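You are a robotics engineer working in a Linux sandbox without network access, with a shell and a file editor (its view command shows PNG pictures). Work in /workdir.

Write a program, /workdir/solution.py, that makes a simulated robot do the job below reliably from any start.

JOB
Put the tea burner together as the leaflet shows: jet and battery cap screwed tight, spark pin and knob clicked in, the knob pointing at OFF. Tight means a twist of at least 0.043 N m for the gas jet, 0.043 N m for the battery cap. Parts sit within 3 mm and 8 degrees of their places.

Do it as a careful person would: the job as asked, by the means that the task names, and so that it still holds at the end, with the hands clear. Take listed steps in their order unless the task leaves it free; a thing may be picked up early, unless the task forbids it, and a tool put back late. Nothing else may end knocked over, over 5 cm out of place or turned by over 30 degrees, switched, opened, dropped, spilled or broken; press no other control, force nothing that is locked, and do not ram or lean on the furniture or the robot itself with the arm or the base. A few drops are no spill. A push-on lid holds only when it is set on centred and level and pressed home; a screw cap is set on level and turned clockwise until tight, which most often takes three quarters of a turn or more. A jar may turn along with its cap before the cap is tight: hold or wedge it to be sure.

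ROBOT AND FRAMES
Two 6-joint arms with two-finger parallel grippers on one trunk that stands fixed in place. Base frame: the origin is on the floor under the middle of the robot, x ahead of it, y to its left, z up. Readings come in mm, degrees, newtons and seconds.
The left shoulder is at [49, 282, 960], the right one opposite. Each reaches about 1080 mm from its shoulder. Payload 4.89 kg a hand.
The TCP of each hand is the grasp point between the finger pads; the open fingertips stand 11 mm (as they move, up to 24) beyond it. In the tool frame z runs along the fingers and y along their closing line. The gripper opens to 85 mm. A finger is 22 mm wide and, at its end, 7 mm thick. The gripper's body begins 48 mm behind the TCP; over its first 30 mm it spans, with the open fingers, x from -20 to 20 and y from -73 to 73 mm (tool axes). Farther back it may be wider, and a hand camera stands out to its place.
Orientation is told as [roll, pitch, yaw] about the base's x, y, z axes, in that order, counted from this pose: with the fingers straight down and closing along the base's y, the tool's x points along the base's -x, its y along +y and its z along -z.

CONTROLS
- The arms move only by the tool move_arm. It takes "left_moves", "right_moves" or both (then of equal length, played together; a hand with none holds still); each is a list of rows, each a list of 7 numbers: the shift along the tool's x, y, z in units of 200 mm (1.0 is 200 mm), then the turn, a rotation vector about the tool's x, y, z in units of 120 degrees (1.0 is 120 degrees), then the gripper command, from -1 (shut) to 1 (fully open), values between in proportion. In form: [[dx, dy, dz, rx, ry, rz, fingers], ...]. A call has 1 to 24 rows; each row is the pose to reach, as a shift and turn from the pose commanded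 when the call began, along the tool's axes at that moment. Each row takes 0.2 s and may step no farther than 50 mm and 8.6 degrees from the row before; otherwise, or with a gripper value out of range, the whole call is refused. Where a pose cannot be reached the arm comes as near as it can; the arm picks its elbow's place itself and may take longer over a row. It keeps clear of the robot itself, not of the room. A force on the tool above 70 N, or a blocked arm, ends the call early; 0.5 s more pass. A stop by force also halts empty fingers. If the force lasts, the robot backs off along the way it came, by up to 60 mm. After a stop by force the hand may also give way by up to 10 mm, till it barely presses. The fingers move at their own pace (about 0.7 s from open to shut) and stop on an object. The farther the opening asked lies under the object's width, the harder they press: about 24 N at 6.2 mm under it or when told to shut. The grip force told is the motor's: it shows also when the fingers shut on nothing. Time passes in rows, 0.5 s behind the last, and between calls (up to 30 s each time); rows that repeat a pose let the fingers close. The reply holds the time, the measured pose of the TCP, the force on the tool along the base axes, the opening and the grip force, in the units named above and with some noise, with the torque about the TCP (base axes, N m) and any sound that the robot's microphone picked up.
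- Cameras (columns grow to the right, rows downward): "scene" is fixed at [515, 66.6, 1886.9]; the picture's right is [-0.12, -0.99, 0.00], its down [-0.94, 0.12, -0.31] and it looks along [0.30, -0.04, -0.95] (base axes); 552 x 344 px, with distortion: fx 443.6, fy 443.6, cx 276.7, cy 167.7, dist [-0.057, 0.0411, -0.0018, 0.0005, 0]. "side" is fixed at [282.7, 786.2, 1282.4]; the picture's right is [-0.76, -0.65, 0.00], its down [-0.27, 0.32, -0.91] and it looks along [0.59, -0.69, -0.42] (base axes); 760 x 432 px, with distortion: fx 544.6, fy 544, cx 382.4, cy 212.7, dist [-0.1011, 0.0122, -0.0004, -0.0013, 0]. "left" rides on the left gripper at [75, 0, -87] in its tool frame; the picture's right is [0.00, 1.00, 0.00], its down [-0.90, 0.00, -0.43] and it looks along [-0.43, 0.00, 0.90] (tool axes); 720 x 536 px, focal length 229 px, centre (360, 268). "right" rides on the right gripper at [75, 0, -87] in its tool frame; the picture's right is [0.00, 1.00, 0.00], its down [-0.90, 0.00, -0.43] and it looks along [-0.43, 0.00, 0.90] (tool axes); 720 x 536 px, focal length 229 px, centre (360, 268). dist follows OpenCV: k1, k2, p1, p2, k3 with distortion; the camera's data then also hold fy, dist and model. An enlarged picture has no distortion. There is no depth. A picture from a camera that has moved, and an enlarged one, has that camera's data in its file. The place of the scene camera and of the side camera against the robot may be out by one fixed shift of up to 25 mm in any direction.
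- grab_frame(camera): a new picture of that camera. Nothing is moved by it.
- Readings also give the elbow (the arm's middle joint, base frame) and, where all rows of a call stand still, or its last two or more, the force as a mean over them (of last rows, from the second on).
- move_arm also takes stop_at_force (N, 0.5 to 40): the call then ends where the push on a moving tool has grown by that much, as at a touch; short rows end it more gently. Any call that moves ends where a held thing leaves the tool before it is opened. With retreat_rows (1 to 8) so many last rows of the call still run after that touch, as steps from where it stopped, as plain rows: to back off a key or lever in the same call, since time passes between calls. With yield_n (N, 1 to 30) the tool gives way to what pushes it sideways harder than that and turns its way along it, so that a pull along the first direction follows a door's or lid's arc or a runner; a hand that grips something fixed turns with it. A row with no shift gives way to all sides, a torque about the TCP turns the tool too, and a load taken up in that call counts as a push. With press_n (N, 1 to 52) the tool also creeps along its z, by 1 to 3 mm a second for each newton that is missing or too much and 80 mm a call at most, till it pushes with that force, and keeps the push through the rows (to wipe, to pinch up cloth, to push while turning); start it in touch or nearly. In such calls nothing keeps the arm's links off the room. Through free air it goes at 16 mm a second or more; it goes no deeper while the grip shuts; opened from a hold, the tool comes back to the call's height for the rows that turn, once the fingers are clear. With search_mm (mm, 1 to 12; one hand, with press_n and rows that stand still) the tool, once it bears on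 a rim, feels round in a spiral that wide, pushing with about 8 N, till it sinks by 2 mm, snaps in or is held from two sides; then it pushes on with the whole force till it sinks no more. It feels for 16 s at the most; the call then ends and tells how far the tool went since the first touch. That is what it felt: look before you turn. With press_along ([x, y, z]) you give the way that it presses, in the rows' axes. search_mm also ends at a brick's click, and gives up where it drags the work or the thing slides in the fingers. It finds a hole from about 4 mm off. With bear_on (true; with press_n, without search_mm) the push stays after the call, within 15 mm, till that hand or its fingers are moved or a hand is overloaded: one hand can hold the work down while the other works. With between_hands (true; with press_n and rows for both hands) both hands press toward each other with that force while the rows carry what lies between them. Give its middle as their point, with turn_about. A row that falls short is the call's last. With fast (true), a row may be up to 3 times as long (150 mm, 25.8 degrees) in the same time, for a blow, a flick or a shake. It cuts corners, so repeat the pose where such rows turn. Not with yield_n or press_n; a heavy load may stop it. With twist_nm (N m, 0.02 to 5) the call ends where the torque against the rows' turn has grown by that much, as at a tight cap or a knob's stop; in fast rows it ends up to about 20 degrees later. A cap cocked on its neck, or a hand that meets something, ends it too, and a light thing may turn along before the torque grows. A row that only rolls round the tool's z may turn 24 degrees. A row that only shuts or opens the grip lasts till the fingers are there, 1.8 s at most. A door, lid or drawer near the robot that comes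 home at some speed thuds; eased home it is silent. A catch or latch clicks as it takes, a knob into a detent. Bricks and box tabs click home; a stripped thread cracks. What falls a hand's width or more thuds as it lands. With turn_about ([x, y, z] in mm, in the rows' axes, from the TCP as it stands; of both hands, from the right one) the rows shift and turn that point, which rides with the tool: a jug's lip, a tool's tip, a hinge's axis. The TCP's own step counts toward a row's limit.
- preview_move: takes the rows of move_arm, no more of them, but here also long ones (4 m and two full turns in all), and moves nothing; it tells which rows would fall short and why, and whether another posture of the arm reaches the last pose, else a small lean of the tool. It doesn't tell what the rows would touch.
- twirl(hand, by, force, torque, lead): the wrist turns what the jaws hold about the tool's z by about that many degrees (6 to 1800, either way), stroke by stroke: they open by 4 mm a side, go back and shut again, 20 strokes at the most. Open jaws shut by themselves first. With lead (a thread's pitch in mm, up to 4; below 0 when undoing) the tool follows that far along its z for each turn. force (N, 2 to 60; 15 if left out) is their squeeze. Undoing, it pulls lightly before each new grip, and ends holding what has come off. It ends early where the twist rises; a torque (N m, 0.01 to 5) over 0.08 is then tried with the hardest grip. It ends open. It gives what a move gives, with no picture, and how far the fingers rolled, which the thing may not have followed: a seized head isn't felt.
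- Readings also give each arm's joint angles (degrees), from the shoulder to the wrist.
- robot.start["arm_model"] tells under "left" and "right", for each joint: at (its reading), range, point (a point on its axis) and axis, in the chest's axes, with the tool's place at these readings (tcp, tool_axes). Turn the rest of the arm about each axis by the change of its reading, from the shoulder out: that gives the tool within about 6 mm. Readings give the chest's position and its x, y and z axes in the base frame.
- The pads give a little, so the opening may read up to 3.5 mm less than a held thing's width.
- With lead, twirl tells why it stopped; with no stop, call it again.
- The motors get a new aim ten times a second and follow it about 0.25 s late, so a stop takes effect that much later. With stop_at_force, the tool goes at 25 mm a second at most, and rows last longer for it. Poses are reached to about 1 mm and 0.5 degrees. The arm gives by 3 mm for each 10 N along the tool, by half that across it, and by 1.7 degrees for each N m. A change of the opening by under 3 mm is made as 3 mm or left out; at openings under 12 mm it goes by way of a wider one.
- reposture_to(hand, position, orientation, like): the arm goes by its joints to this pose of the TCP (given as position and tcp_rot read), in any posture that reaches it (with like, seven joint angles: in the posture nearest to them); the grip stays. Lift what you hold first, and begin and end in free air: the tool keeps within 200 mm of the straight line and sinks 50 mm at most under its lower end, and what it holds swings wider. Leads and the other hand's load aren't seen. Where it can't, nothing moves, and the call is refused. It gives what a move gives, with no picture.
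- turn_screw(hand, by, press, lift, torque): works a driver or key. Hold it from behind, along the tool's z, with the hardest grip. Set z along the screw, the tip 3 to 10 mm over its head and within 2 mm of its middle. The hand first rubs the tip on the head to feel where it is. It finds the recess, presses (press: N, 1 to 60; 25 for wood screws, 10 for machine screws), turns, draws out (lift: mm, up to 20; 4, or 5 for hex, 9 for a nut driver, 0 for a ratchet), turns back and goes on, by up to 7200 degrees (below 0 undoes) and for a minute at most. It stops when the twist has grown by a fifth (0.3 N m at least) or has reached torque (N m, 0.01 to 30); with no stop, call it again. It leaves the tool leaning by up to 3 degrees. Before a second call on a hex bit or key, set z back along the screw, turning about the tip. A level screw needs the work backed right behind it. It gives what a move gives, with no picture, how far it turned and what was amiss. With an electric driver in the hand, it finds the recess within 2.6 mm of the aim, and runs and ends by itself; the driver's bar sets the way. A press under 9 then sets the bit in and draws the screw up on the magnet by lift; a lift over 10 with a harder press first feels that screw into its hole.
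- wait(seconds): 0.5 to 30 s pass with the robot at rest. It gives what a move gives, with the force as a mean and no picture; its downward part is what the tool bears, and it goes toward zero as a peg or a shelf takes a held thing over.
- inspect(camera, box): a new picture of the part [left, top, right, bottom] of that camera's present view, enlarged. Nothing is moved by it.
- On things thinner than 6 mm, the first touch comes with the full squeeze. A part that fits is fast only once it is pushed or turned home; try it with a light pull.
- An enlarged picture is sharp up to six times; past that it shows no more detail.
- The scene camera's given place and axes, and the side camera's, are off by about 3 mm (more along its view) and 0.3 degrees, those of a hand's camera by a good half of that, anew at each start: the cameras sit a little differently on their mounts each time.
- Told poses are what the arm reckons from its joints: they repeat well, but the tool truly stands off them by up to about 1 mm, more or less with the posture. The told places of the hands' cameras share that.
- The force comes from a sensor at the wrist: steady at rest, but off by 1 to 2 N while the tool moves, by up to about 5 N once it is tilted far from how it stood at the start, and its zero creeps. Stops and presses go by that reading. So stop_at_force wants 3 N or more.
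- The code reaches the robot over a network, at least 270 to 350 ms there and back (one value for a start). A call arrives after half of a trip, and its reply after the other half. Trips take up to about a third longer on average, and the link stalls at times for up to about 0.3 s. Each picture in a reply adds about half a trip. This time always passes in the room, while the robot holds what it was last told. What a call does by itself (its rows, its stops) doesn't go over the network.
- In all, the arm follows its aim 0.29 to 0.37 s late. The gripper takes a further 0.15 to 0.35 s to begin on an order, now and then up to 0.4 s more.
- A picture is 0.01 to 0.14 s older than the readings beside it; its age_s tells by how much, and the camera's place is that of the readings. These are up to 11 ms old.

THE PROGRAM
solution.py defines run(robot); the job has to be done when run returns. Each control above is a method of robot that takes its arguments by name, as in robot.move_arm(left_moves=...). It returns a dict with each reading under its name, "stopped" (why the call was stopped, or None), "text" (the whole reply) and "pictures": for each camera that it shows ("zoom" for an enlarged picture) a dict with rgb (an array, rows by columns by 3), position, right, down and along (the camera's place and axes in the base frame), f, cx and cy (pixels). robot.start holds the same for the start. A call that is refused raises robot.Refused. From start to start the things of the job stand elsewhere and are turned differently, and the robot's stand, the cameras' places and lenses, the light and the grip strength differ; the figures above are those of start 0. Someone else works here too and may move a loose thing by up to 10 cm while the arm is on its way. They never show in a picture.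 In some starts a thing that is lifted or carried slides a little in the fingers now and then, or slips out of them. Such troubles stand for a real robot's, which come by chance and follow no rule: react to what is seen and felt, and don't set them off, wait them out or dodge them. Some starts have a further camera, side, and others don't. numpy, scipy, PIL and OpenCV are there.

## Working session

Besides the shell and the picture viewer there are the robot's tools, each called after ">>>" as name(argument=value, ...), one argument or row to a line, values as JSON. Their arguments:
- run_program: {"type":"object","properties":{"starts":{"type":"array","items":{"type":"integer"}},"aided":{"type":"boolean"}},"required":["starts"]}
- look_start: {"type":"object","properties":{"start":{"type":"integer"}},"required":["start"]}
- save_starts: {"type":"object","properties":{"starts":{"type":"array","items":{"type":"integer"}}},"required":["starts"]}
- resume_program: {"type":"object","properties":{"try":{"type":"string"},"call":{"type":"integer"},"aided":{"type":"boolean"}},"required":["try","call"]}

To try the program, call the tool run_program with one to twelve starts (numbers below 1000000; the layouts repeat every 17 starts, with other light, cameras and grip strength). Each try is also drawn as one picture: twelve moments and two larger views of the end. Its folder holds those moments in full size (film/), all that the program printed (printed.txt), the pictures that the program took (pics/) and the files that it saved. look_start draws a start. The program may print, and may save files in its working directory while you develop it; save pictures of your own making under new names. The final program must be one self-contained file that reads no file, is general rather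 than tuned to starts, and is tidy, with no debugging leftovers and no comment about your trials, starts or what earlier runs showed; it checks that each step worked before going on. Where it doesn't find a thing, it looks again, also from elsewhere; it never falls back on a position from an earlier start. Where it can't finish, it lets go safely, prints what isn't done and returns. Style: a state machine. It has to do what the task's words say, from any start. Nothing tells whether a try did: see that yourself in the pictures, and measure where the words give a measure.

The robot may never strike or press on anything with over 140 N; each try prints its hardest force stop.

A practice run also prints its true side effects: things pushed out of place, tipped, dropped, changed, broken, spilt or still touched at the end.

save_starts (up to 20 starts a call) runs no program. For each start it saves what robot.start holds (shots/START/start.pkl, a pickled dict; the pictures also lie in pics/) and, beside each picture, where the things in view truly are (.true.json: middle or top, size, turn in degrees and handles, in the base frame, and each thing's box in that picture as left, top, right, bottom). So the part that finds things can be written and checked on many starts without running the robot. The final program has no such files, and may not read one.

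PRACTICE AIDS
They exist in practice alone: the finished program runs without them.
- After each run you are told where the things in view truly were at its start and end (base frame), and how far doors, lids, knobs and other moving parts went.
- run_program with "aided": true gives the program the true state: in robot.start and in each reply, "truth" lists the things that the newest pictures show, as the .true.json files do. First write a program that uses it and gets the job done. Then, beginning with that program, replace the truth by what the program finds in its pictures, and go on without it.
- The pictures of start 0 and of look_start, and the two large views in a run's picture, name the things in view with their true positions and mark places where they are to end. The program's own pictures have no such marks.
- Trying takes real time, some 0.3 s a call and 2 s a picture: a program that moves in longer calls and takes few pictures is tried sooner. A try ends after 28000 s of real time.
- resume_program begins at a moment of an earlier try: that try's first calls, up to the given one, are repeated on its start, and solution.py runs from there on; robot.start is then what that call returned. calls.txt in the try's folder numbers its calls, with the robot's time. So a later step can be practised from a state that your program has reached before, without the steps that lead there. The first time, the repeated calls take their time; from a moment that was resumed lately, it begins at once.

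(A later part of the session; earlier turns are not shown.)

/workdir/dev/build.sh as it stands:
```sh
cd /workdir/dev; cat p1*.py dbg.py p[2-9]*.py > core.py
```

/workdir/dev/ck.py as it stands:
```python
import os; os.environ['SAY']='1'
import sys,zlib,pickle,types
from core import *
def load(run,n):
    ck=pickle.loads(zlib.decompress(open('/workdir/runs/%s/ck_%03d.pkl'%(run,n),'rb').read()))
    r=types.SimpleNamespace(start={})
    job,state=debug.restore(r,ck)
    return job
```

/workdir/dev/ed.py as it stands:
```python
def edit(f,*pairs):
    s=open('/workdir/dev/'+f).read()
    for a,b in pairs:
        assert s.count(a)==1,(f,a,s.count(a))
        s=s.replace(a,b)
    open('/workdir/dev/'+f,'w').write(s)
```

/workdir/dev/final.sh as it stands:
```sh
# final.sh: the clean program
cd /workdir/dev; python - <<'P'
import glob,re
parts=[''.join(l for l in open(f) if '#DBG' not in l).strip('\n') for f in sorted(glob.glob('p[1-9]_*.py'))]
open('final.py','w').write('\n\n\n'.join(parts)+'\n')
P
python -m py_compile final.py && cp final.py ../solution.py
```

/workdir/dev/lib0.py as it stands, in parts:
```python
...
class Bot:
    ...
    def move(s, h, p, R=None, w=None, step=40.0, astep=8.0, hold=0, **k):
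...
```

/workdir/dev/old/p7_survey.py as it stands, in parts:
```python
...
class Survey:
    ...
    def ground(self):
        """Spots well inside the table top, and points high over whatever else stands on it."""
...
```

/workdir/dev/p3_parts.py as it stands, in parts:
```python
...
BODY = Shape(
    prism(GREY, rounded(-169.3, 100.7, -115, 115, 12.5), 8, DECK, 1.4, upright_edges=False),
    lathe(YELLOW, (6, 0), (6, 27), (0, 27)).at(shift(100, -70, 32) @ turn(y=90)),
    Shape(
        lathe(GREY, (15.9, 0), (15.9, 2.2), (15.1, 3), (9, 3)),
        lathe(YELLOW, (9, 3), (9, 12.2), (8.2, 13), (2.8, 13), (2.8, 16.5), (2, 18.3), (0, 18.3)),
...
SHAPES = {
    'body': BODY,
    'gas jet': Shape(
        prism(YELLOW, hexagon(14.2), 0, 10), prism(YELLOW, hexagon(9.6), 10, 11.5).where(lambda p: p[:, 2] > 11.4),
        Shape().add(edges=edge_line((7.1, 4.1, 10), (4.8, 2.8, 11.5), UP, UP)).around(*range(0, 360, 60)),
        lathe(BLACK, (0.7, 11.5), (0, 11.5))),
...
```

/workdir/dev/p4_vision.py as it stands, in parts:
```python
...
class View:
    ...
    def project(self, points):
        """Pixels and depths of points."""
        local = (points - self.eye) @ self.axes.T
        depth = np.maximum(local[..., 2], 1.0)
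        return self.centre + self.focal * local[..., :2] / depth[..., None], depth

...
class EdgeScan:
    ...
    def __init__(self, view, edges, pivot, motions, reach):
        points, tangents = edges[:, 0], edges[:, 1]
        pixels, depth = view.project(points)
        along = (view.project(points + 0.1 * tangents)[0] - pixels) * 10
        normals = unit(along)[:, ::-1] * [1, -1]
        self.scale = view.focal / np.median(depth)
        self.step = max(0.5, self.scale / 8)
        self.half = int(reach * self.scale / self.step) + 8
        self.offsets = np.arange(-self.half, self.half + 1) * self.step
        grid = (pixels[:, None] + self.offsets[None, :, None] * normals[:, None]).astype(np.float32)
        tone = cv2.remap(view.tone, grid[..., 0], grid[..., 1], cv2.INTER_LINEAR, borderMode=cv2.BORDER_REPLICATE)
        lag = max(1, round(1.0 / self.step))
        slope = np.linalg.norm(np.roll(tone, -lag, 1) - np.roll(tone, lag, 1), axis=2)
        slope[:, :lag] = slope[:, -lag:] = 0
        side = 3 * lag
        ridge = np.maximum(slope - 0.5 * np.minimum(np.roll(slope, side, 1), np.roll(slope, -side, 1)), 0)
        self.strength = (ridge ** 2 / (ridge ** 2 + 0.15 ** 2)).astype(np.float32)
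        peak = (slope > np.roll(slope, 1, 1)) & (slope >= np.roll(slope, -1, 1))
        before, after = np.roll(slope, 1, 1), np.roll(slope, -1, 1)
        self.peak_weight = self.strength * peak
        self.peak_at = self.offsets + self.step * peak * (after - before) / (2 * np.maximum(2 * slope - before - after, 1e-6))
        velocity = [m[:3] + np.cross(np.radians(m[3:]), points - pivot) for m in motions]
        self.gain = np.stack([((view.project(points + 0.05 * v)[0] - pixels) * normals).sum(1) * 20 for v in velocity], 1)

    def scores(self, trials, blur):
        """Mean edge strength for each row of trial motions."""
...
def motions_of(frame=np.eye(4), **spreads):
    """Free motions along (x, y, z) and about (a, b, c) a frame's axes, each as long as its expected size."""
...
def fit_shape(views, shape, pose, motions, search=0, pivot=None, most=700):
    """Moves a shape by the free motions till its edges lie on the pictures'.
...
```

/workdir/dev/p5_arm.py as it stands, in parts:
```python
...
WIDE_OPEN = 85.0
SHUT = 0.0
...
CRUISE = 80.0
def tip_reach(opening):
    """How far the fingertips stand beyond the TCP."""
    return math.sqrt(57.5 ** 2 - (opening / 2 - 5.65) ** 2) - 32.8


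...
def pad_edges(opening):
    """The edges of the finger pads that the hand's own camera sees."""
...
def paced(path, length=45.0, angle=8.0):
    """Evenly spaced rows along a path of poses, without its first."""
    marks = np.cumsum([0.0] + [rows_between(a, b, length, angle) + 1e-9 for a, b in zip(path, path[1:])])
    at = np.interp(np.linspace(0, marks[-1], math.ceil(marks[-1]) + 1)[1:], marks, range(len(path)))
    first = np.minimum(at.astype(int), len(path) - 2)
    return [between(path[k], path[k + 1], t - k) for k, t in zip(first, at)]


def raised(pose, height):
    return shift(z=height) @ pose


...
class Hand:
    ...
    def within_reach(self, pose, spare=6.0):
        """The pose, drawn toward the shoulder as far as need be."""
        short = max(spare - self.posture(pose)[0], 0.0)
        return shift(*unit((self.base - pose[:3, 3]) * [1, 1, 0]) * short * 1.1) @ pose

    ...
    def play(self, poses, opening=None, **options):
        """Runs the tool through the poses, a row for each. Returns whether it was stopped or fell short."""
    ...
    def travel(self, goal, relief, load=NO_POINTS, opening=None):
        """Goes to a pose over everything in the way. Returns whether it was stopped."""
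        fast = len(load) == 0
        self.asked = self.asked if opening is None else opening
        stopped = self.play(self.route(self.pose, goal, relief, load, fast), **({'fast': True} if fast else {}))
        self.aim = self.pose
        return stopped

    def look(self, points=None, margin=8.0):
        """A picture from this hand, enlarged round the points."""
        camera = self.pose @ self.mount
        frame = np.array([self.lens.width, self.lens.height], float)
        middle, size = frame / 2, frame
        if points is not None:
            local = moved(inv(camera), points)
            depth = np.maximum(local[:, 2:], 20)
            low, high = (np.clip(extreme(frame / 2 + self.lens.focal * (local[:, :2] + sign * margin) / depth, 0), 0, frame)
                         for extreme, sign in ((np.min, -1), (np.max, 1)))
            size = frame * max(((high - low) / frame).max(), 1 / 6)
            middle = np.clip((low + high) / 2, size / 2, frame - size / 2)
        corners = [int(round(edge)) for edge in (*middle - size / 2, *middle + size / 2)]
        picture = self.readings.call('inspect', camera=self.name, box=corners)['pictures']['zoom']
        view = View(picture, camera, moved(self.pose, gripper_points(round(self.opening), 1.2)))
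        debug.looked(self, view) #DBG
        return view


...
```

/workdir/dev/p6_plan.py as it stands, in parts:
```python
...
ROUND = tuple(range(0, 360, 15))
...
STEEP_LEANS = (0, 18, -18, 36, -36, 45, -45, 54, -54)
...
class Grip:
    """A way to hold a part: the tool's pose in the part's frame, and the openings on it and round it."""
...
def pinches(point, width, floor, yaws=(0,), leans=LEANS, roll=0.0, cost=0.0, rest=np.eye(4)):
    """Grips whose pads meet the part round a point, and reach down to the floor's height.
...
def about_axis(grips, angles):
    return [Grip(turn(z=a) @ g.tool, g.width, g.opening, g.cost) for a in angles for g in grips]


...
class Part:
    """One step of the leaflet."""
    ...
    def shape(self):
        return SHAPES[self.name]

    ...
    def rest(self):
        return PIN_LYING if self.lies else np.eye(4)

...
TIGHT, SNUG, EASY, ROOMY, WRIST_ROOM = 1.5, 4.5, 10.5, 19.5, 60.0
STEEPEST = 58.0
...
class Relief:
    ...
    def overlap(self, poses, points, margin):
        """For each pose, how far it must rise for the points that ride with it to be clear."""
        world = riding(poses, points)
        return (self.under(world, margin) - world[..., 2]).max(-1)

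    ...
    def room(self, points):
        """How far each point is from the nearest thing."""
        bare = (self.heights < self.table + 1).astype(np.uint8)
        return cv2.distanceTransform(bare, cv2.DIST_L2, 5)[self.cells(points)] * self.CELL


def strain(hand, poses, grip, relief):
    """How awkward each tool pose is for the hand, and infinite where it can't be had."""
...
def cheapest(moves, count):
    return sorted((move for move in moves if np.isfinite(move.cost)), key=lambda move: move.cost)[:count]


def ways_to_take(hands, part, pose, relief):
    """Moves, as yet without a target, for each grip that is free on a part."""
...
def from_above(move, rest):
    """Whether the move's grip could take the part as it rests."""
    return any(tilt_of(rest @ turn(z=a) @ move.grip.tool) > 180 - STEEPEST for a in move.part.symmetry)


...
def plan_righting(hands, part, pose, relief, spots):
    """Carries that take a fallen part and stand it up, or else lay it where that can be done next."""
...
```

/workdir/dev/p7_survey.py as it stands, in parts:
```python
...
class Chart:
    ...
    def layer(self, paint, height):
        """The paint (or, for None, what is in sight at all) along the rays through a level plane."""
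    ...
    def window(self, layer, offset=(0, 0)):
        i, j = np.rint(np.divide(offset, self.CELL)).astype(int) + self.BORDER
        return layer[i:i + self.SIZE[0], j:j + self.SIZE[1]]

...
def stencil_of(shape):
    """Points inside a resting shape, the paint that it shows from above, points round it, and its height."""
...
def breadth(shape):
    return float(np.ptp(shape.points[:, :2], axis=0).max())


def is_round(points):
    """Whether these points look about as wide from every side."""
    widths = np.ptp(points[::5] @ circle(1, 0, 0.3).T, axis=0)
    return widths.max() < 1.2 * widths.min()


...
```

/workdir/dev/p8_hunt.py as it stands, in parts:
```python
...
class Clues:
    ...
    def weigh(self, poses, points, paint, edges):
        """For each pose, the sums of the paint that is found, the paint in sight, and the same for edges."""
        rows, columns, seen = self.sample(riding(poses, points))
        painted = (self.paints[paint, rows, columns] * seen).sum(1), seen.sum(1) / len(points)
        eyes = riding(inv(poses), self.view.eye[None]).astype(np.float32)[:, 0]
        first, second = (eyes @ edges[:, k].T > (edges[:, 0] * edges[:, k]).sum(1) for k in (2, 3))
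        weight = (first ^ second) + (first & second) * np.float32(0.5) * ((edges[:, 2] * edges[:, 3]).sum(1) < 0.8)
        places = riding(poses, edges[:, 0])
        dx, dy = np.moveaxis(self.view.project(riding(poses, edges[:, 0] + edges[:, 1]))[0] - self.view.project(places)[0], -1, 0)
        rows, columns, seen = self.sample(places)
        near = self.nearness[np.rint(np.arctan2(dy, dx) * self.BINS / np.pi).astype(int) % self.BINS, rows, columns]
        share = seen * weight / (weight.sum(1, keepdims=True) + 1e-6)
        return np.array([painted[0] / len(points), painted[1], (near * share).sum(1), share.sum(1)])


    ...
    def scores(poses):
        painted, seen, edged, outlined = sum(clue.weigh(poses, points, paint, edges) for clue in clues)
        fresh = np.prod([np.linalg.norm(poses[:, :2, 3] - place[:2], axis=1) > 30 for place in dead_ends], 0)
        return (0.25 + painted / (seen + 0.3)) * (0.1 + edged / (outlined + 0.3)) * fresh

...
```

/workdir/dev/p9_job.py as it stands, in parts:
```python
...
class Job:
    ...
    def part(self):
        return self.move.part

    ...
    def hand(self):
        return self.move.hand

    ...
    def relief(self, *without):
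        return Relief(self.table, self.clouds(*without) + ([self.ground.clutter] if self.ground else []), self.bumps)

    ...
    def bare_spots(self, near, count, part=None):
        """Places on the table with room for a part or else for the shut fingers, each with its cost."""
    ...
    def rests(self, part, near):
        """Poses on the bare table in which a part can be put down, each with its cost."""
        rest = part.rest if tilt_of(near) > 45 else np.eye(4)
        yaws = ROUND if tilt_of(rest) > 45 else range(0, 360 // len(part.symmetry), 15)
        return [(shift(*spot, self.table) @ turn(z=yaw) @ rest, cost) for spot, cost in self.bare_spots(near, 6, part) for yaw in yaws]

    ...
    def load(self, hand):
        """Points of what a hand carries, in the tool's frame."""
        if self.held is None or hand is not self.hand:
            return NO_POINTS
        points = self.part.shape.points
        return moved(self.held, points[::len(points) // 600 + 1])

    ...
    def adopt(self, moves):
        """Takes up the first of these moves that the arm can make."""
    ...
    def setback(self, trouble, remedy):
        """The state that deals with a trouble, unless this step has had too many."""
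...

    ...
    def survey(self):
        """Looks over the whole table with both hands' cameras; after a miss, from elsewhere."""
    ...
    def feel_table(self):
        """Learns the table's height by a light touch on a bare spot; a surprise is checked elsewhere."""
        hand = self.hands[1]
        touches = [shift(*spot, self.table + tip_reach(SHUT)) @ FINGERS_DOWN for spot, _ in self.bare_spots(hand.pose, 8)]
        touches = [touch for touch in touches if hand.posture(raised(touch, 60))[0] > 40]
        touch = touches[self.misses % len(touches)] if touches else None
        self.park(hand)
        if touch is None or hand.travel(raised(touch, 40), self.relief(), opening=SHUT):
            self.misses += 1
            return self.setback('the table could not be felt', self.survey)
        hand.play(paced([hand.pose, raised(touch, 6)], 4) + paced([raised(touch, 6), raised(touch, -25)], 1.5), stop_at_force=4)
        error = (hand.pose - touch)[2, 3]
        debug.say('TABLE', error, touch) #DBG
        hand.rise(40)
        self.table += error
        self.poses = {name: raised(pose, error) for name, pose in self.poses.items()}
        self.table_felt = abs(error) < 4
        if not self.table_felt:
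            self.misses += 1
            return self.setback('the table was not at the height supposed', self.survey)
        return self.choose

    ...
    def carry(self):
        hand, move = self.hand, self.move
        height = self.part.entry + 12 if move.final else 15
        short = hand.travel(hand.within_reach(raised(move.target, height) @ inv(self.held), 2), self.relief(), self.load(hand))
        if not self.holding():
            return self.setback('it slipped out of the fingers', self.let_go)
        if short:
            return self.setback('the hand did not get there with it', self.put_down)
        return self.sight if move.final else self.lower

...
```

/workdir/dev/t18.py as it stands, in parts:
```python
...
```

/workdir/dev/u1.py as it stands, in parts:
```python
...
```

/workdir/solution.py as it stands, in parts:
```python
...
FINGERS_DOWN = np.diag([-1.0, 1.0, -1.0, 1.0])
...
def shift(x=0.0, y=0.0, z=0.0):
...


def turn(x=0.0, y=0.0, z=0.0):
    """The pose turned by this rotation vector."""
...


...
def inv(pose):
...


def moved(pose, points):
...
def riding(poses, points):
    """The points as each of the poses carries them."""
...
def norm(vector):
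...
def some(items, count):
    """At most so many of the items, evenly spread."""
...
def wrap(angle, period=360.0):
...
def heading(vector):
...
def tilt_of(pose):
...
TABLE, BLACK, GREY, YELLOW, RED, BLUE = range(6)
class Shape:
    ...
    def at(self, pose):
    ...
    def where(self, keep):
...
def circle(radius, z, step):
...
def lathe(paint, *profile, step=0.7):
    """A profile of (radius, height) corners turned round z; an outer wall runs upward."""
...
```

```bash
cd /workdir/dev; grep -n '.\{121,\}' p[1-9]_*.py | grep -v '#DBG'
```

```text
p3_parts.py:35:    'burner cup': lathe(GREY, (9.5, 0), (15, 0), (15, 11.5), (29, 22), (29, 33), (26, 33), (25, 32), (25, 25), (9.5, 25), (9.5, 0)),
p3_parts.py:53:                   lathe(YELLOW, (7.6, 22), (7.5, 22)).at(shift(-26)), lathe(YELLOW, (2.5, 22), (2.4, 22)).at(shift(26))),
p4_vision.py:78:        self.peak_at = self.offsets + self.step * peak * (after - before) / (2 * np.maximum(2 * slope - before - after, 1e-6))
p4_vision.py:80:        self.gain = np.stack([((view.project(points + 0.05 * v)[0] - pixels) * normals).sum(1) * 20 for v in velocity], 1)
p4_vision.py:136:        score = np.mean([edges.scores(trials, grain * 0.6) for edges in scans], 0) - 0.01 * ((trials + total) ** 2).sum(1)
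p4_vision.py:147:            step = np.linalg.solve(gain.T @ (gain * weight[:, None]) + np.eye(len(motions)), gain.T @ (weight * target) - total)
p5_arm.py:111:        seen, score = fit_shape([view], pad_edges(self.opening), self.pose, motions_of(self.pose, x=5, y=5, z=6), search=3)
p5_arm.py:227:            lifts = np.maximum(relief.overlap(poses, bulk, ROOMY) + 14, np.minimum(2 * from_ends, CRUISE) - clearance).clip(0)
p5_arm.py:251:            low, high = (np.clip(extreme(frame / 2 + self.lens.focal * (local[:, :2] + sign * margin) / depth, 0), 0, frame)
p6_plan.py:36:            grips += [Grip(tool, width, min(width + gap, WIDE_OPEN), cost + extra) for gap, extra in ((16, 0), (8, 1.5))]
p6_plan.py:88:    Part('gas jet', on_deck(0, 0, 13), 5.5, SIXTHS, pinches((0, 0, 6), 14.2, 1.8, yaws=(90,)), proud=3.5, pitch=1.0, turns=3),
p6_plan.py:90:         about_axis(pinches((0, 63.6, 12), 4.8, 7.5, roll=-9) + pinches((0, 63.6, 12), 4.8, 7.5, (180,), roll=9), ROUND)),
p6_plan.py:107:    Part('battery cap', on_deck(*BATTERY_TUBE, 4), 10, ROUND, pinches((0, 0, 16), 30, 10), proud=4.0, pitch=2.0, turns=2),
p6_plan.py:109:BLOCK = Part('block', np.eye(4), 0, (0,), [grip for x in (0, -20, 20) for grip in pinches((x, 0, 17), 50, 12.5, BOTH_WAYS, cost=abs(x) / 20)])
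p6_plan.py:121:    """The height of whatever stands on the table, cell by cell, and the tool poses at which a hand has met something."""
p6_plan.py:163:    cost = np.where((spare > 8) & (np.abs(roll) < 163) & (tilt < STEEPEST), (roll / 130) ** 2 + (tilt / 20) ** 2, np.inf)
p6_plan.py:178:                       + 2.5 * (relief.overlap(poses, fingers, SNUG) > 0) + 0.8 * (relief.overlap(poses, fingers, EASY) > 0)
p6_plan.py:248:    places = cheapest((place for place in ways_to_take(hands, part, seat, relief) if rests and from_above(place, rests[0][0])), 16)
p6_plan.py:267:        for grip in pinches(point, width, floor, (yaw, yaw + 180), STEEP_LEANS, rest=pose) if width < WIDE_OPEN - 12 else ():
p6_plan.py:290:            costs = prices + strain(hand, targets @ grip.tool, grip, relief) + (afterwards if tilt - swung > steady else 0)
p7_survey.py:16:    light, green, blue = np.moveaxis(np.log((cv2.GaussianBlur(view.rgb.astype(np.float32), (0, 0), 0.6) + 8) / (colour + 8)), 2, 0)
p7_survey.py:54:            places = np.column_stack([self.CORNER + (corners - self.BORDER) * self.CELL, np.full(4, self.table + height)])
p7_survey.py:60:            self.layers[paint, height] = cv2.warpPerspective(picture, warp, size, flags=cv2.INTER_LINEAR | cv2.WARP_INVERSE_MAP)
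p7_survey.py:74:            score *= (1 + sum(self.window(bare, at) for at in offsets)) / (1 + sum(self.window(seen, at) for at in offsets))
p7_survey.py:152:        stencil, yaws = stencil_of(resting), [0] if is_round(resting.points) and shape is not BODY else range(0, 180, 10)
p7_survey.py:197:        bare, seen = (np.max([chart.window(chart.layer(paint, 0)) for chart in survey.charts], 0) > 0.5 for paint in (TABLE, None))
p8_hunt.py:19:        sharp, soft = (np.array([cv2.Sobel(cv2.GaussianBlur(view.tone, (0, 0), blur), cv2.CV_32F, *order) for order in ((1, 0), (0, 1))])
p8_hunt.py:27:        self.gaps = [cv2.distanceTransform(np.uint8(~edges | (np.abs(wrap(across - a, 180)) > 24)), cv2.DIST_L2, 3).clip(0, 999) / self.scale
p8_hunt.py:51:        return rows, columns, seen & (depth < view.screen[(rows / view.cell).astype(int), (columns / view.cell).astype(int)] + 8)
p8_hunt.py:61:        dx, dy = np.moveaxis(self.view.project(riding(poses, edges[:, 0] + edges[:, 1]))[0] - self.view.project(places)[0], -1, 0)
p8_hunt.py:95:        poses = poses[np.argsort(-np.concatenate([scores(chunk) for chunk in np.array_split(poses, len(poses) // 3000 + 1)]))]
p9_job.py:66:        pose, score = fit_shape([view], SHAPES[name], before, motions_of(x=reach, y=reach, **turning, z=0.3), 2, focus[:3, 3])
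p9_job.py:105:        return [(shift(*spot, self.table) @ turn(z=yaw) @ rest, cost) for spot, cost in self.bare_spots(near, 6, part) for yaw in yaws]
p9_job.py:108:        return self.held is not None and abs(self.hand.opening - self.move.grip.width) < min(5, self.move.grip.width / 2)
p9_job.py:195:            clues = [self.clues(hand, view, np.append(self.lost_at[:2], self.table + 30)) for hand, view in zip(self.hands, views)]
p9_job.py:216:            clues.append(self.clues(hand, hand.look(moved(lead, some(part.shape.points, 500)), 25 + breadth(part.shape) / 8), place))
p9_job.py:236:        touches = [shift(*spot, self.table + tip_reach(SHUT)) @ FINGERS_DOWN for spot, _ in self.bare_spots(hand.pose, 8)]
p9_job.py:243:        hand.play(paced([hand.pose, raised(touch, 6)], 4) + paced([raised(touch, 6), raised(touch, -25)], 1.5), stop_at_force=4)
p9_job.py:266:        if spots and tilt_of(pose) > 10 and not part.lies and self.adopt(plan_righting(self.hands, part, pose, relief, spots)):
p9_job.py:282:                room, inland = relief.room(points).min(), np.linalg.norm(self.ground.spots - rest[:2, 3], axis=1).min(initial=99) < 30
p9_job.py:363:        short = hand.travel(hand.within_reach(raised(move.target, height) @ inv(self.held), 2), self.relief(), self.load(hand))
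p9_job.py:375:        view = hand.look(np.vstack([moved(expected, outline), moved(move.target, outline), moved(move.target, circle(30, 0, 10))]))
p9_job.py:380:        pose, score = fit_shape([close], part.shape, expected, motions_of(level, x=1.5, b=3, z=0.5, y=0.4, a=2, c=2), 2, pinch)
p9_job.py:382:        slid, better = fit_shape([close], part.shape, expected, motions_of(hand.pose, x=9, z=9, b=16, y=0.5, a=3, c=3), 3, pinch)
p9_job.py:499:        return self.check if move.final else self.setback('it had to be gripped anew', self.search if move.tipping else self.choose)
p9_job.py:506:        pose, score = fit_shape([view], part.shape, move.target, motions_of(x=4, y=4, **turning, z=2, a=3, b=3), 2 + len(turning))
```

```bash
cd /workdir/dev; mkdir -p old/v31; cp p[1-9]_*.py old/v31/; python - <<'E'
from ed import edit
edit('p3_parts.py',
("""    'burner cup': lathe(GREY, (9.5, 0), (15, 0), (15, 11.5), (29, 22), (29, 33), (26, 33), (25, 32), (25, 25), (9.5, 25), (9.5, 0)),""",
"""    'burner cup': lathe(GREY, (9.5, 0), (15, 0), (15, 11.5), (29, 22), (29, 33), (26, 33), (25, 32), (25, 25),
                        (9.5, 25), (9.5, 0)),"""),
("""                   lathe(YELLOW, (7.6, 22), (7.5, 22)).at(shift(-26)), lathe(YELLOW, (2.5, 22), (2.4, 22)).at(shift(26))),""",
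"""                   lathe(YELLOW, (7.6, 22), (7.5, 22)).at(shift(-26)),
                   lathe(YELLOW, (2.5, 22), (2.4, 22)).at(shift(26))),"""))
edit('p4_vision.py',
("""        peak = (slope > np.roll(slope, 1, 1)) & (slope >= np.roll(slope, -1, 1))
        before, after = np.roll(slope, 1, 1), np.roll(slope, -1, 1)
        self.peak_weight = self.strength * peak
        self.peak_at = self.offsets + self.step * peak * (after - before) / (2 * np.maximum(2 * slope - before - after, 1e-6))
        velocity = [m[:3] + np.cross(np.radians(m[3:]), points - pivot) for m in motions]
        self.gain = np.stack([((view.project(points + 0.05 * v)[0] - pixels) * normals).sum(1) * 20 for v in velocity], 1)
""","""        before, after = np.roll(slope, 1, 1), np.roll(slope, -1, 1)
        peak, bend = (slope > before) & (slope >= after), np.maximum(2 * slope - before - after, 1e-6)
        self.peak_weight = (ridge ** 2 / (ridge ** 2 + 0.15 ** 2)).astype(np.float32) * peak
        self.peak_at = self.offsets + self.step * peak * (after - before) / (2 * bend)
        nudged = [points + 0.05 * (m[:3] + np.cross(np.radians(m[3:]), points - pivot)) for m in motions]
        self.gain = np.stack([((view.project(places)[0] - pixels) * normals).sum(1) * 20 for places in nudged], 1)
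"""),
("""        self.strength = (ridge ** 2 / (ridge ** 2 + 0.15 ** 2)).astype(np.float32)
""",""),
("""        score = np.mean([edges.scores(trials, grain * 0.6) for edges in scans], 0) - 0.01 * ((trials + total) ** 2).sum(1)
        total += trials[score.argmax()]""",
"""        score = np.mean([edges.scores(trials, grain * 0.6) for edges in scans], 0)
        total += trials[np.argmax(score - 0.01 * ((trials + total) ** 2).sum(1))]"""),
("""            step = np.linalg.solve(gain.T @ (gain * weight[:, None]) + np.eye(len(motions)), gain.T @ (weight * target) - total)""",
"""            stiffness = gain.T @ (gain * weight[:, None]) + np.eye(len(motions))
            step = np.linalg.solve(stiffness, gain.T @ (weight * target) - total)"""))
edit('p5_arm.py',
("""        seen, score = fit_shape([view], pad_edges(self.opening), self.pose, motions_of(self.pose, x=5, y=5, z=6), search=3)""",
"""        seen, score = fit_shape([view], pad_edges(self.opening), self.pose, motions_of(self.pose, x=5, y=5, z=6), 3)"""),
("""            lifts = np.maximum(relief.overlap(poses, bulk, ROOMY) + 14, np.minimum(2 * from_ends, CRUISE) - clearance).clip(0)
""","""            wanted = np.minimum(2 * from_ends, CRUISE)
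            lifts = np.maximum(relief.overlap(poses, bulk, ROOMY) + 14, wanted - clearance).clip(0)
"""),
("""            depth = np.maximum(local[:, 2:], 20)
            low, high = (np.clip(extreme(frame / 2 + self.lens.focal * (local[:, :2] + sign * margin) / depth, 0), 0, frame)
                         for extreme, sign in ((np.min, -1), (np.max, 1)))
""","""            scale = self.lens.focal / np.maximum(local[:, 2:], 20)
            low = np.clip(frame / 2 + (scale * (local[:, :2] - margin)).min(0), 0, frame)
            high = np.clip(frame / 2 + (scale * (local[:, :2] + margin)).max(0), 0, frame)
"""))
edit('p6_plan.py',
("""            grips += [Grip(tool, width, min(width + gap, WIDE_OPEN), cost + extra) for gap, extra in ((16, 0), (8, 1.5))]""",
"""            for gap, extra in ((16, 0), (8, 1.5)):
                grips.append(Grip(tool, width, min(width + gap, WIDE_OPEN), cost + extra))"""),
("""pinches((0, 0, 6), 14.2, 1.8, yaws=(90,)), proud=3.5, pitch=1.0, turns=3),""",
"""pinches((0, 0, 6), 14.2, 1.8, yaws=(90,)),
         proud=3.5, pitch=1.0, turns=3),"""),
("""         about_axis(pinches((0, 63.6, 12), 4.8, 7.5, roll=-9) + pinches((0, 63.6, 12), 4.8, 7.5, (180,), roll=9), ROUND)),""",
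"""         about_axis(pinches((0, 63.6, 12), 4.8, 7.5, (0,), roll=-9)
                    + pinches((0, 63.6, 12), 4.8, 7.5, (180,), roll=9), ROUND)),"""),
("""pinches((0, 0, 16), 30, 10), proud=4.0, pitch=2.0, turns=2),""","""pinches((0, 0, 16), 30, 10),
         proud=4.0, pitch=2.0, turns=2),"""),
("""BLOCK = Part('block', np.eye(4), 0, (0,), [grip for""","""BLOCK = Part('block', np.eye(4), 0, (0,),
             [grip for"""),
('''"""The height of whatever stands on the table, cell by cell, and the tool poses at which a hand has met something."""''',
'''"""The height of whatever stands on the table, cell by cell, and the tool poses at which a hand was stopped."""'''),
("""    cost = np.where((spare > 8) & (np.abs(roll) < 163) & (tilt < STEEPEST), (roll / 130) ** 2 + (tilt / 20) ** 2, np.inf)
""","""    possible = (spare > 8) & (np.abs(roll) < 163) & (tilt < STEEPEST)
    cost = np.where(possible, (roll / 130) ** 2 + (tilt / 20) ** 2, np.inf)
"""),
("""                       + 2.5 * (relief.overlap(poses, fingers, SNUG) > 0) + 0.8 * (relief.overlap(poses, fingers, EASY) > 0)
""","""                       + 2.5 * (relief.overlap(poses, fingers, SNUG) > 0)
                       + 0.8 * (relief.overlap(poses, fingers, EASY) > 0)
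"""),
("""    places = cheapest((place for place in ways_to_take(hands, part, seat, relief) if rests and from_above(place, rests[0][0])), 16)
""","""    places = ways_to_take(hands, part, seat, relief) if rests else ()
    places = cheapest((place for place in places if from_above(place, rests[0][0])), 16)
"""),
("""        for grip in pinches(point, width, floor, (yaw, yaw + 180), STEEP_LEANS, rest=pose) if width < WIDE_OPEN - 12 else ():
            x, _, z = -(turn(z=-top) @ pose @ grip.tool)[:3, 2]
            yield grip, top, heading([z, x])
""","""        if width < WIDE_OPEN - 12:
            for grip in pinches(point, width, floor, (yaw, yaw + 180), STEEP_LEANS, rest=pose):
                x, _, z = -(turn(z=-top) @ pose @ grip.tool)[:3, 2]
                yield grip, top, heading([z, x])
"""),
("""            costs = prices + strain(hand, targets @ grip.tool, grip, relief) + (afterwards if tilt - swung > steady else 0)
""","""            costs = prices + strain(hand, targets @ grip.tool, grip, relief)
            costs += afterwards if tilt - swung > steady else 0
"""))
edit('p7_survey.py',
("""    light, green, blue = np.moveaxis(np.log((cv2.GaussianBlur(view.rgb.astype(np.float32), (0, 0), 0.6) + 8) / (colour + 8)), 2, 0)
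""","""    smooth = cv2.GaussianBlur(view.rgb.astype(np.float32), (0, 0), 0.6)
    light, green, blue = np.moveaxis(np.log((smooth + 8) / (colour + 8)), 2, 0)
"""),
("""            places = np.column_stack([self.CORNER + (corners - self.BORDER) * self.CELL, np.full(4, self.table + height)])
            local = (places - self.view.eye) @ self.view.axes.T
""","""            places = self.CORNER + (corners - self.BORDER) * self.CELL
            local = (np.column_stack([places, np.full(4, self.table + height)]) - self.view.eye) @ self.view.axes.T
"""),
("""            self.layers[paint, height] = cv2.warpPerspective(picture, warp, size, flags=cv2.INTER_LINEAR | cv2.WARP_INVERSE_MAP)
""","""            flags = cv2.INTER_LINEAR | cv2.WARP_INVERSE_MAP
            self.layers[paint, height] = cv2.warpPerspective(picture, warp, size, flags=flags)
"""),
("""            score *= (1 + sum(self.window(bare, at) for at in offsets)) / (1 + sum(self.window(seen, at) for at in offsets))
""","""            found, possible = (1 + sum(self.window(layer, at) for at in offsets) for layer in (bare, seen))
            score *= found / possible
"""),
("""        stencil, yaws = stencil_of(resting), [0] if is_round(resting.points) and shape is not BODY else range(0, 180, 10)
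""","""        stencil = stencil_of(resting)
        yaws = [0] if is_round(resting.points) and shape is not BODY else range(0, 180, 10)
"""),
("""        bare, seen = (np.max([chart.window(chart.layer(paint, 0)) for chart in survey.charts], 0) > 0.5 for paint in (TABLE, None))
""","""        bare, seen = (np.max([chart.window(chart.layer(paint, 0)) for chart in survey.charts], 0) > 0.5
                      for paint in (TABLE, None))
"""))
edit('p8_hunt.py',
("""        sharp, soft = (np.array([cv2.Sobel(cv2.GaussianBlur(view.tone, (0, 0), blur), cv2.CV_32F, *order) for order in ((1, 0), (0, 1))])
                       for blur in (grain - 0.7, 3 * grain))
""","""        tones = [cv2.GaussianBlur(view.tone, (0, 0), blur) for blur in (grain - 0.7, 3 * grain)]
        sharp, soft = np.array([[cv2.Sobel(tone, cv2.CV_32F, *order) for order in ((1, 0), (0, 1))] for tone in tones])
"""),
("""        self.gaps = [cv2.distanceTransform(np.uint8(~edges | (np.abs(wrap(across - a, 180)) > 24)), cv2.DIST_L2, 3).clip(0, 999) / self.scale
                     for a in np.arange(self.BINS) * 180 / self.BINS + 90]
""","""        blanks = [~edges | (np.abs(wrap(across - a, 180)) > 24) for a in np.arange(self.BINS) * 180 / self.BINS + 90]
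        self.gaps = [cv2.distanceTransform(np.uint8(mask), cv2.DIST_L2, 3).clip(0, 999) / self.scale for mask in blanks]
"""),
("""        return rows, columns, seen & (depth < view.screen[(rows / view.cell).astype(int), (columns / view.cell).astype(int)] + 8)
""","""        nearest = view.screen[(rows / view.cell).astype(int), (columns / view.cell).astype(int)]
        return rows, columns, seen & (depth < nearest + 8)
"""),
("""        places = riding(poses, edges[:, 0])
        dx, dy = np.moveaxis(self.view.project(riding(poses, edges[:, 0] + edges[:, 1]))[0] - self.view.project(places)[0], -1, 0)
""","""        places, ahead = riding(poses, edges[:, 0]), riding(poses, edges[:, 0] + edges[:, 1])
        dx, dy = np.moveaxis(self.view.project(ahead)[0] - self.view.project(places)[0], -1, 0)
"""),
("""        poses = poses[np.argsort(-np.concatenate([scores(chunk) for chunk in np.array_split(poses, len(poses) // 3000 + 1)]))]
""","""        chunks = np.array_split(poses, len(poses) // 3000 + 1)
        poses = poses[np.argsort(-np.concatenate([scores(chunk) for chunk in chunks]))]
"""))
edit('p9_job.py',
("""        pose, score = fit_shape([view], SHAPES[name], before, motions_of(x=reach, y=reach, **turning, z=0.3), 2, focus[:3, 3])
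""","""        motions = motions_of(x=reach, y=reach, **turning, z=0.3)
        pose, score = fit_shape([view], SHAPES[name], before, motions, 2, focus[:3, 3])
"""),
("""        return [(shift(*spot, self.table) @ turn(z=yaw) @ rest, cost) for spot, cost in self.bare_spots(near, 6, part) for yaw in yaws]
""","""        return [(shift(*spot, self.table) @ turn(z=yaw) @ rest, cost)
                for spot, cost in self.bare_spots(near, 6, part) for yaw in yaws]
"""),
("""        return self.held is not None and abs(self.hand.opening - self.move.grip.width) < min(5, self.move.grip.width / 2)
""","""        if self.held is None:
            return False
        return abs(self.hand.opening - self.move.grip.width) < min(5, self.move.grip.width / 2)
"""),
("""            clues = [self.clues(hand, view, np.append(self.lost_at[:2], self.table + 30)) for hand, view in zip(self.hands, views)]
""","""            near = np.append(self.lost_at[:2], self.table + 30)
            clues = [self.clues(hand, view, near) for hand, view in zip(self.hands, views)]
"""),
("""            clues.append(self.clues(hand, hand.look(moved(lead, some(part.shape.points, 500)), 25 + breadth(part.shape) / 8), place))
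""","""            view = hand.look(moved(lead, some(part.shape.points, 500)), 25 + breadth(part.shape) / 8)
            clues.append(self.clues(hand, view, place))
"""),
("""        hand = self.hands[1]
        touches = [shift(*spot, self.table + tip_reach(SHUT)) @ FINGERS_DOWN for spot, _ in self.bare_spots(hand.pose, 8)]
""","""        hand, height = self.hands[1], self.table + tip_reach(SHUT)
        touches = [shift(*spot, height) @ FINGERS_DOWN for spot, _ in self.bare_spots(hand.pose, 8)]
"""),
("""        hand.play(paced([hand.pose, raised(touch, 6)], 4) + paced([raised(touch, 6), raised(touch, -25)], 1.5), stop_at_force=4)
""","""        near = raised(touch, 6)
        hand.play(paced([hand.pose, near], 4) + paced([near, raised(touch, -25)], 1.5), stop_at_force=4)
"""),
("""        if spots and tilt_of(pose) > 10 and not part.lies and self.adopt(plan_righting(self.hands, part, pose, relief, spots)):
""","""        fallen = tilt_of(pose) > 10 and not part.lies
        if fallen and spots and self.adopt(plan_righting(self.hands, part, pose, relief, spots)):
"""),
("""                room, inland = relief.room(points).min(), np.linalg.norm(self.ground.spots - rest[:2, 3], axis=1).min(initial=99) < 30
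""","""                room = relief.room(points).min()
                inland = np.linalg.norm(self.ground.spots - rest[:2, 3], axis=1).min(initial=np.inf) < 30
"""),
("""        height = self.part.entry + 12 if move.final else 15
        short = hand.travel(hand.within_reach(raised(move.target, height) @ inv(self.held), 2), self.relief(), self.load(hand))
""","""        over = raised(move.target, self.part.entry + 12 if move.final else 15) @ inv(self.held)
        short = hand.travel(hand.within_reach(over, 2), self.relief(), self.load(hand))
"""),
("""        view = hand.look(np.vstack([moved(expected, outline), moved(move.target, outline), moved(move.target, circle(30, 0, 10))]))
""","""        surround = np.vstack([outline, circle(30, 0, 10)])
        view = hand.look(np.vstack([moved(expected, outline), moved(move.target, surround)]))
"""),
("""        pose, score = fit_shape([close], part.shape, expected, motions_of(level, x=1.5, b=3, z=0.5, y=0.4, a=2, c=2), 2, pinch)
""","""        firm = motions_of(level, x=1.5, b=3, z=0.5, y=0.4, a=2, c=2)
        sliding = motions_of(hand.pose, x=9, z=9, b=16, y=0.5, a=3, c=3)
        pose, score = fit_shape([close], part.shape, expected, firm, 2, pinch)
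"""),
("""fit_shape([close], part.shape, expected, motions_of(hand.pose, x=9, z=9, b=16, y=0.5, a=3, c=3), 3, pinch)""","""fit_shape([close], part.shape, expected, sliding, 3, pinch)"""),
("""        return self.check if move.final else self.setback('it had to be gripped anew', self.search if move.tipping else self.choose)
""","""        if move.final:
            return self.check
        return self.setback('it had to be gripped anew', self.search if move.tipping else self.choose)
"""),
("""        pose, score = fit_shape([view], part.shape, move.target, motions_of(x=4, y=4, **turning, z=2, a=3, b=3), 2 + len(turning))
""","""        motions = motions_of(x=4, y=4, **turning, z=2, a=3, b=3)
        pose, score = fit_shape([view], part.shape, move.target, motions, 2 + len(turning))
"""))
E
grep -n '.\{121,\}' p[1-9]_*.py | grep -v '#DBG'; grep -n "\.strength" p*.py; sh final.sh; wc ../solution.py; grep -n "debug\|DBG\|open(\|truth" ../solution.py; python - <<'E'
import ast,re,collections
src=open('/workdir/solution.py').read(); t=ast.parse(src)
names=collections.Counter(re.findall(r'[A-Za-z_]\w*',src))
defs=[n.name for n in ast.walk(t) if isinstance(n,(ast.FunctionDef,ast.ClassDef))]+[n.id for n in ast.walk(t) if isinstance(n,ast.Name) and isinstance(n.ctx,ast.Store)]+[n.attr for n in ast.walk(t) if isinstance(n,ast.Attribute) and isinstance(n.ctx,ast.Store)]
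print([d for d in set(defs) if names[d]<2])
E
```

```text
 1937 11728 96991 ../solution.py
[]
```

```bash
cd /workdir/dev; sh build.sh; (timeout 90 python -u t18.py 2>&1 | tail -5 | cut -c1-200) & (timeout 90 python -u u1.py 2>&1 | tail -5 | cut -c1-200); wait; head -c 300 ../solution.py
```

```text
024_start46 338 battery [674.0 -3.4 746.9 | yaw -176.7 tilt 90.0]
24 2.4788730144500732
338 921.2 PLAN battery 11.60 left VIA w 14.19 30.19 pick [641.7 -5.2 767.4 | yaw -176.7 tilt 144.0] spare 298 roll -29 place [700.5 240.0 772.2 | yaw 180.0 tilt 126.0] spare 30 roll -1
[680.0 240.0 739.8 | yaw 110.8 tilt 0.0]
gas jet 36; drip ring 58; spark pin 4; burner cup 25; flame ring 49; burner cap 47; pan support 45; trivet 53; knob collar 56; gas knob 40; battery 11; battery cap 35; 
25_01 gas jet      t  0 | lead   0 |  0.6/  1 0.75 22s
25_02 drip ring    t  7 | lead   2 |  1.4/  7 0.57 19s
25_03 spark pin    t 90 | lead   2 |  2.0/ 89 0.75 19s
25_04 burner cup   t 58 | lead   2 |  0.8/ 58 0.65 18s
"""Puts the tea burner together as its leaflet shows.

Lengths are in mm, angles in degrees, and a pose is a 4 x 4 matrix in the base frame.
"""
import copy
import functools
import itertools
import math
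from dataclasses import dataclass, replace

import cv2
import numpy as np
from scipy.spatial.tran
```

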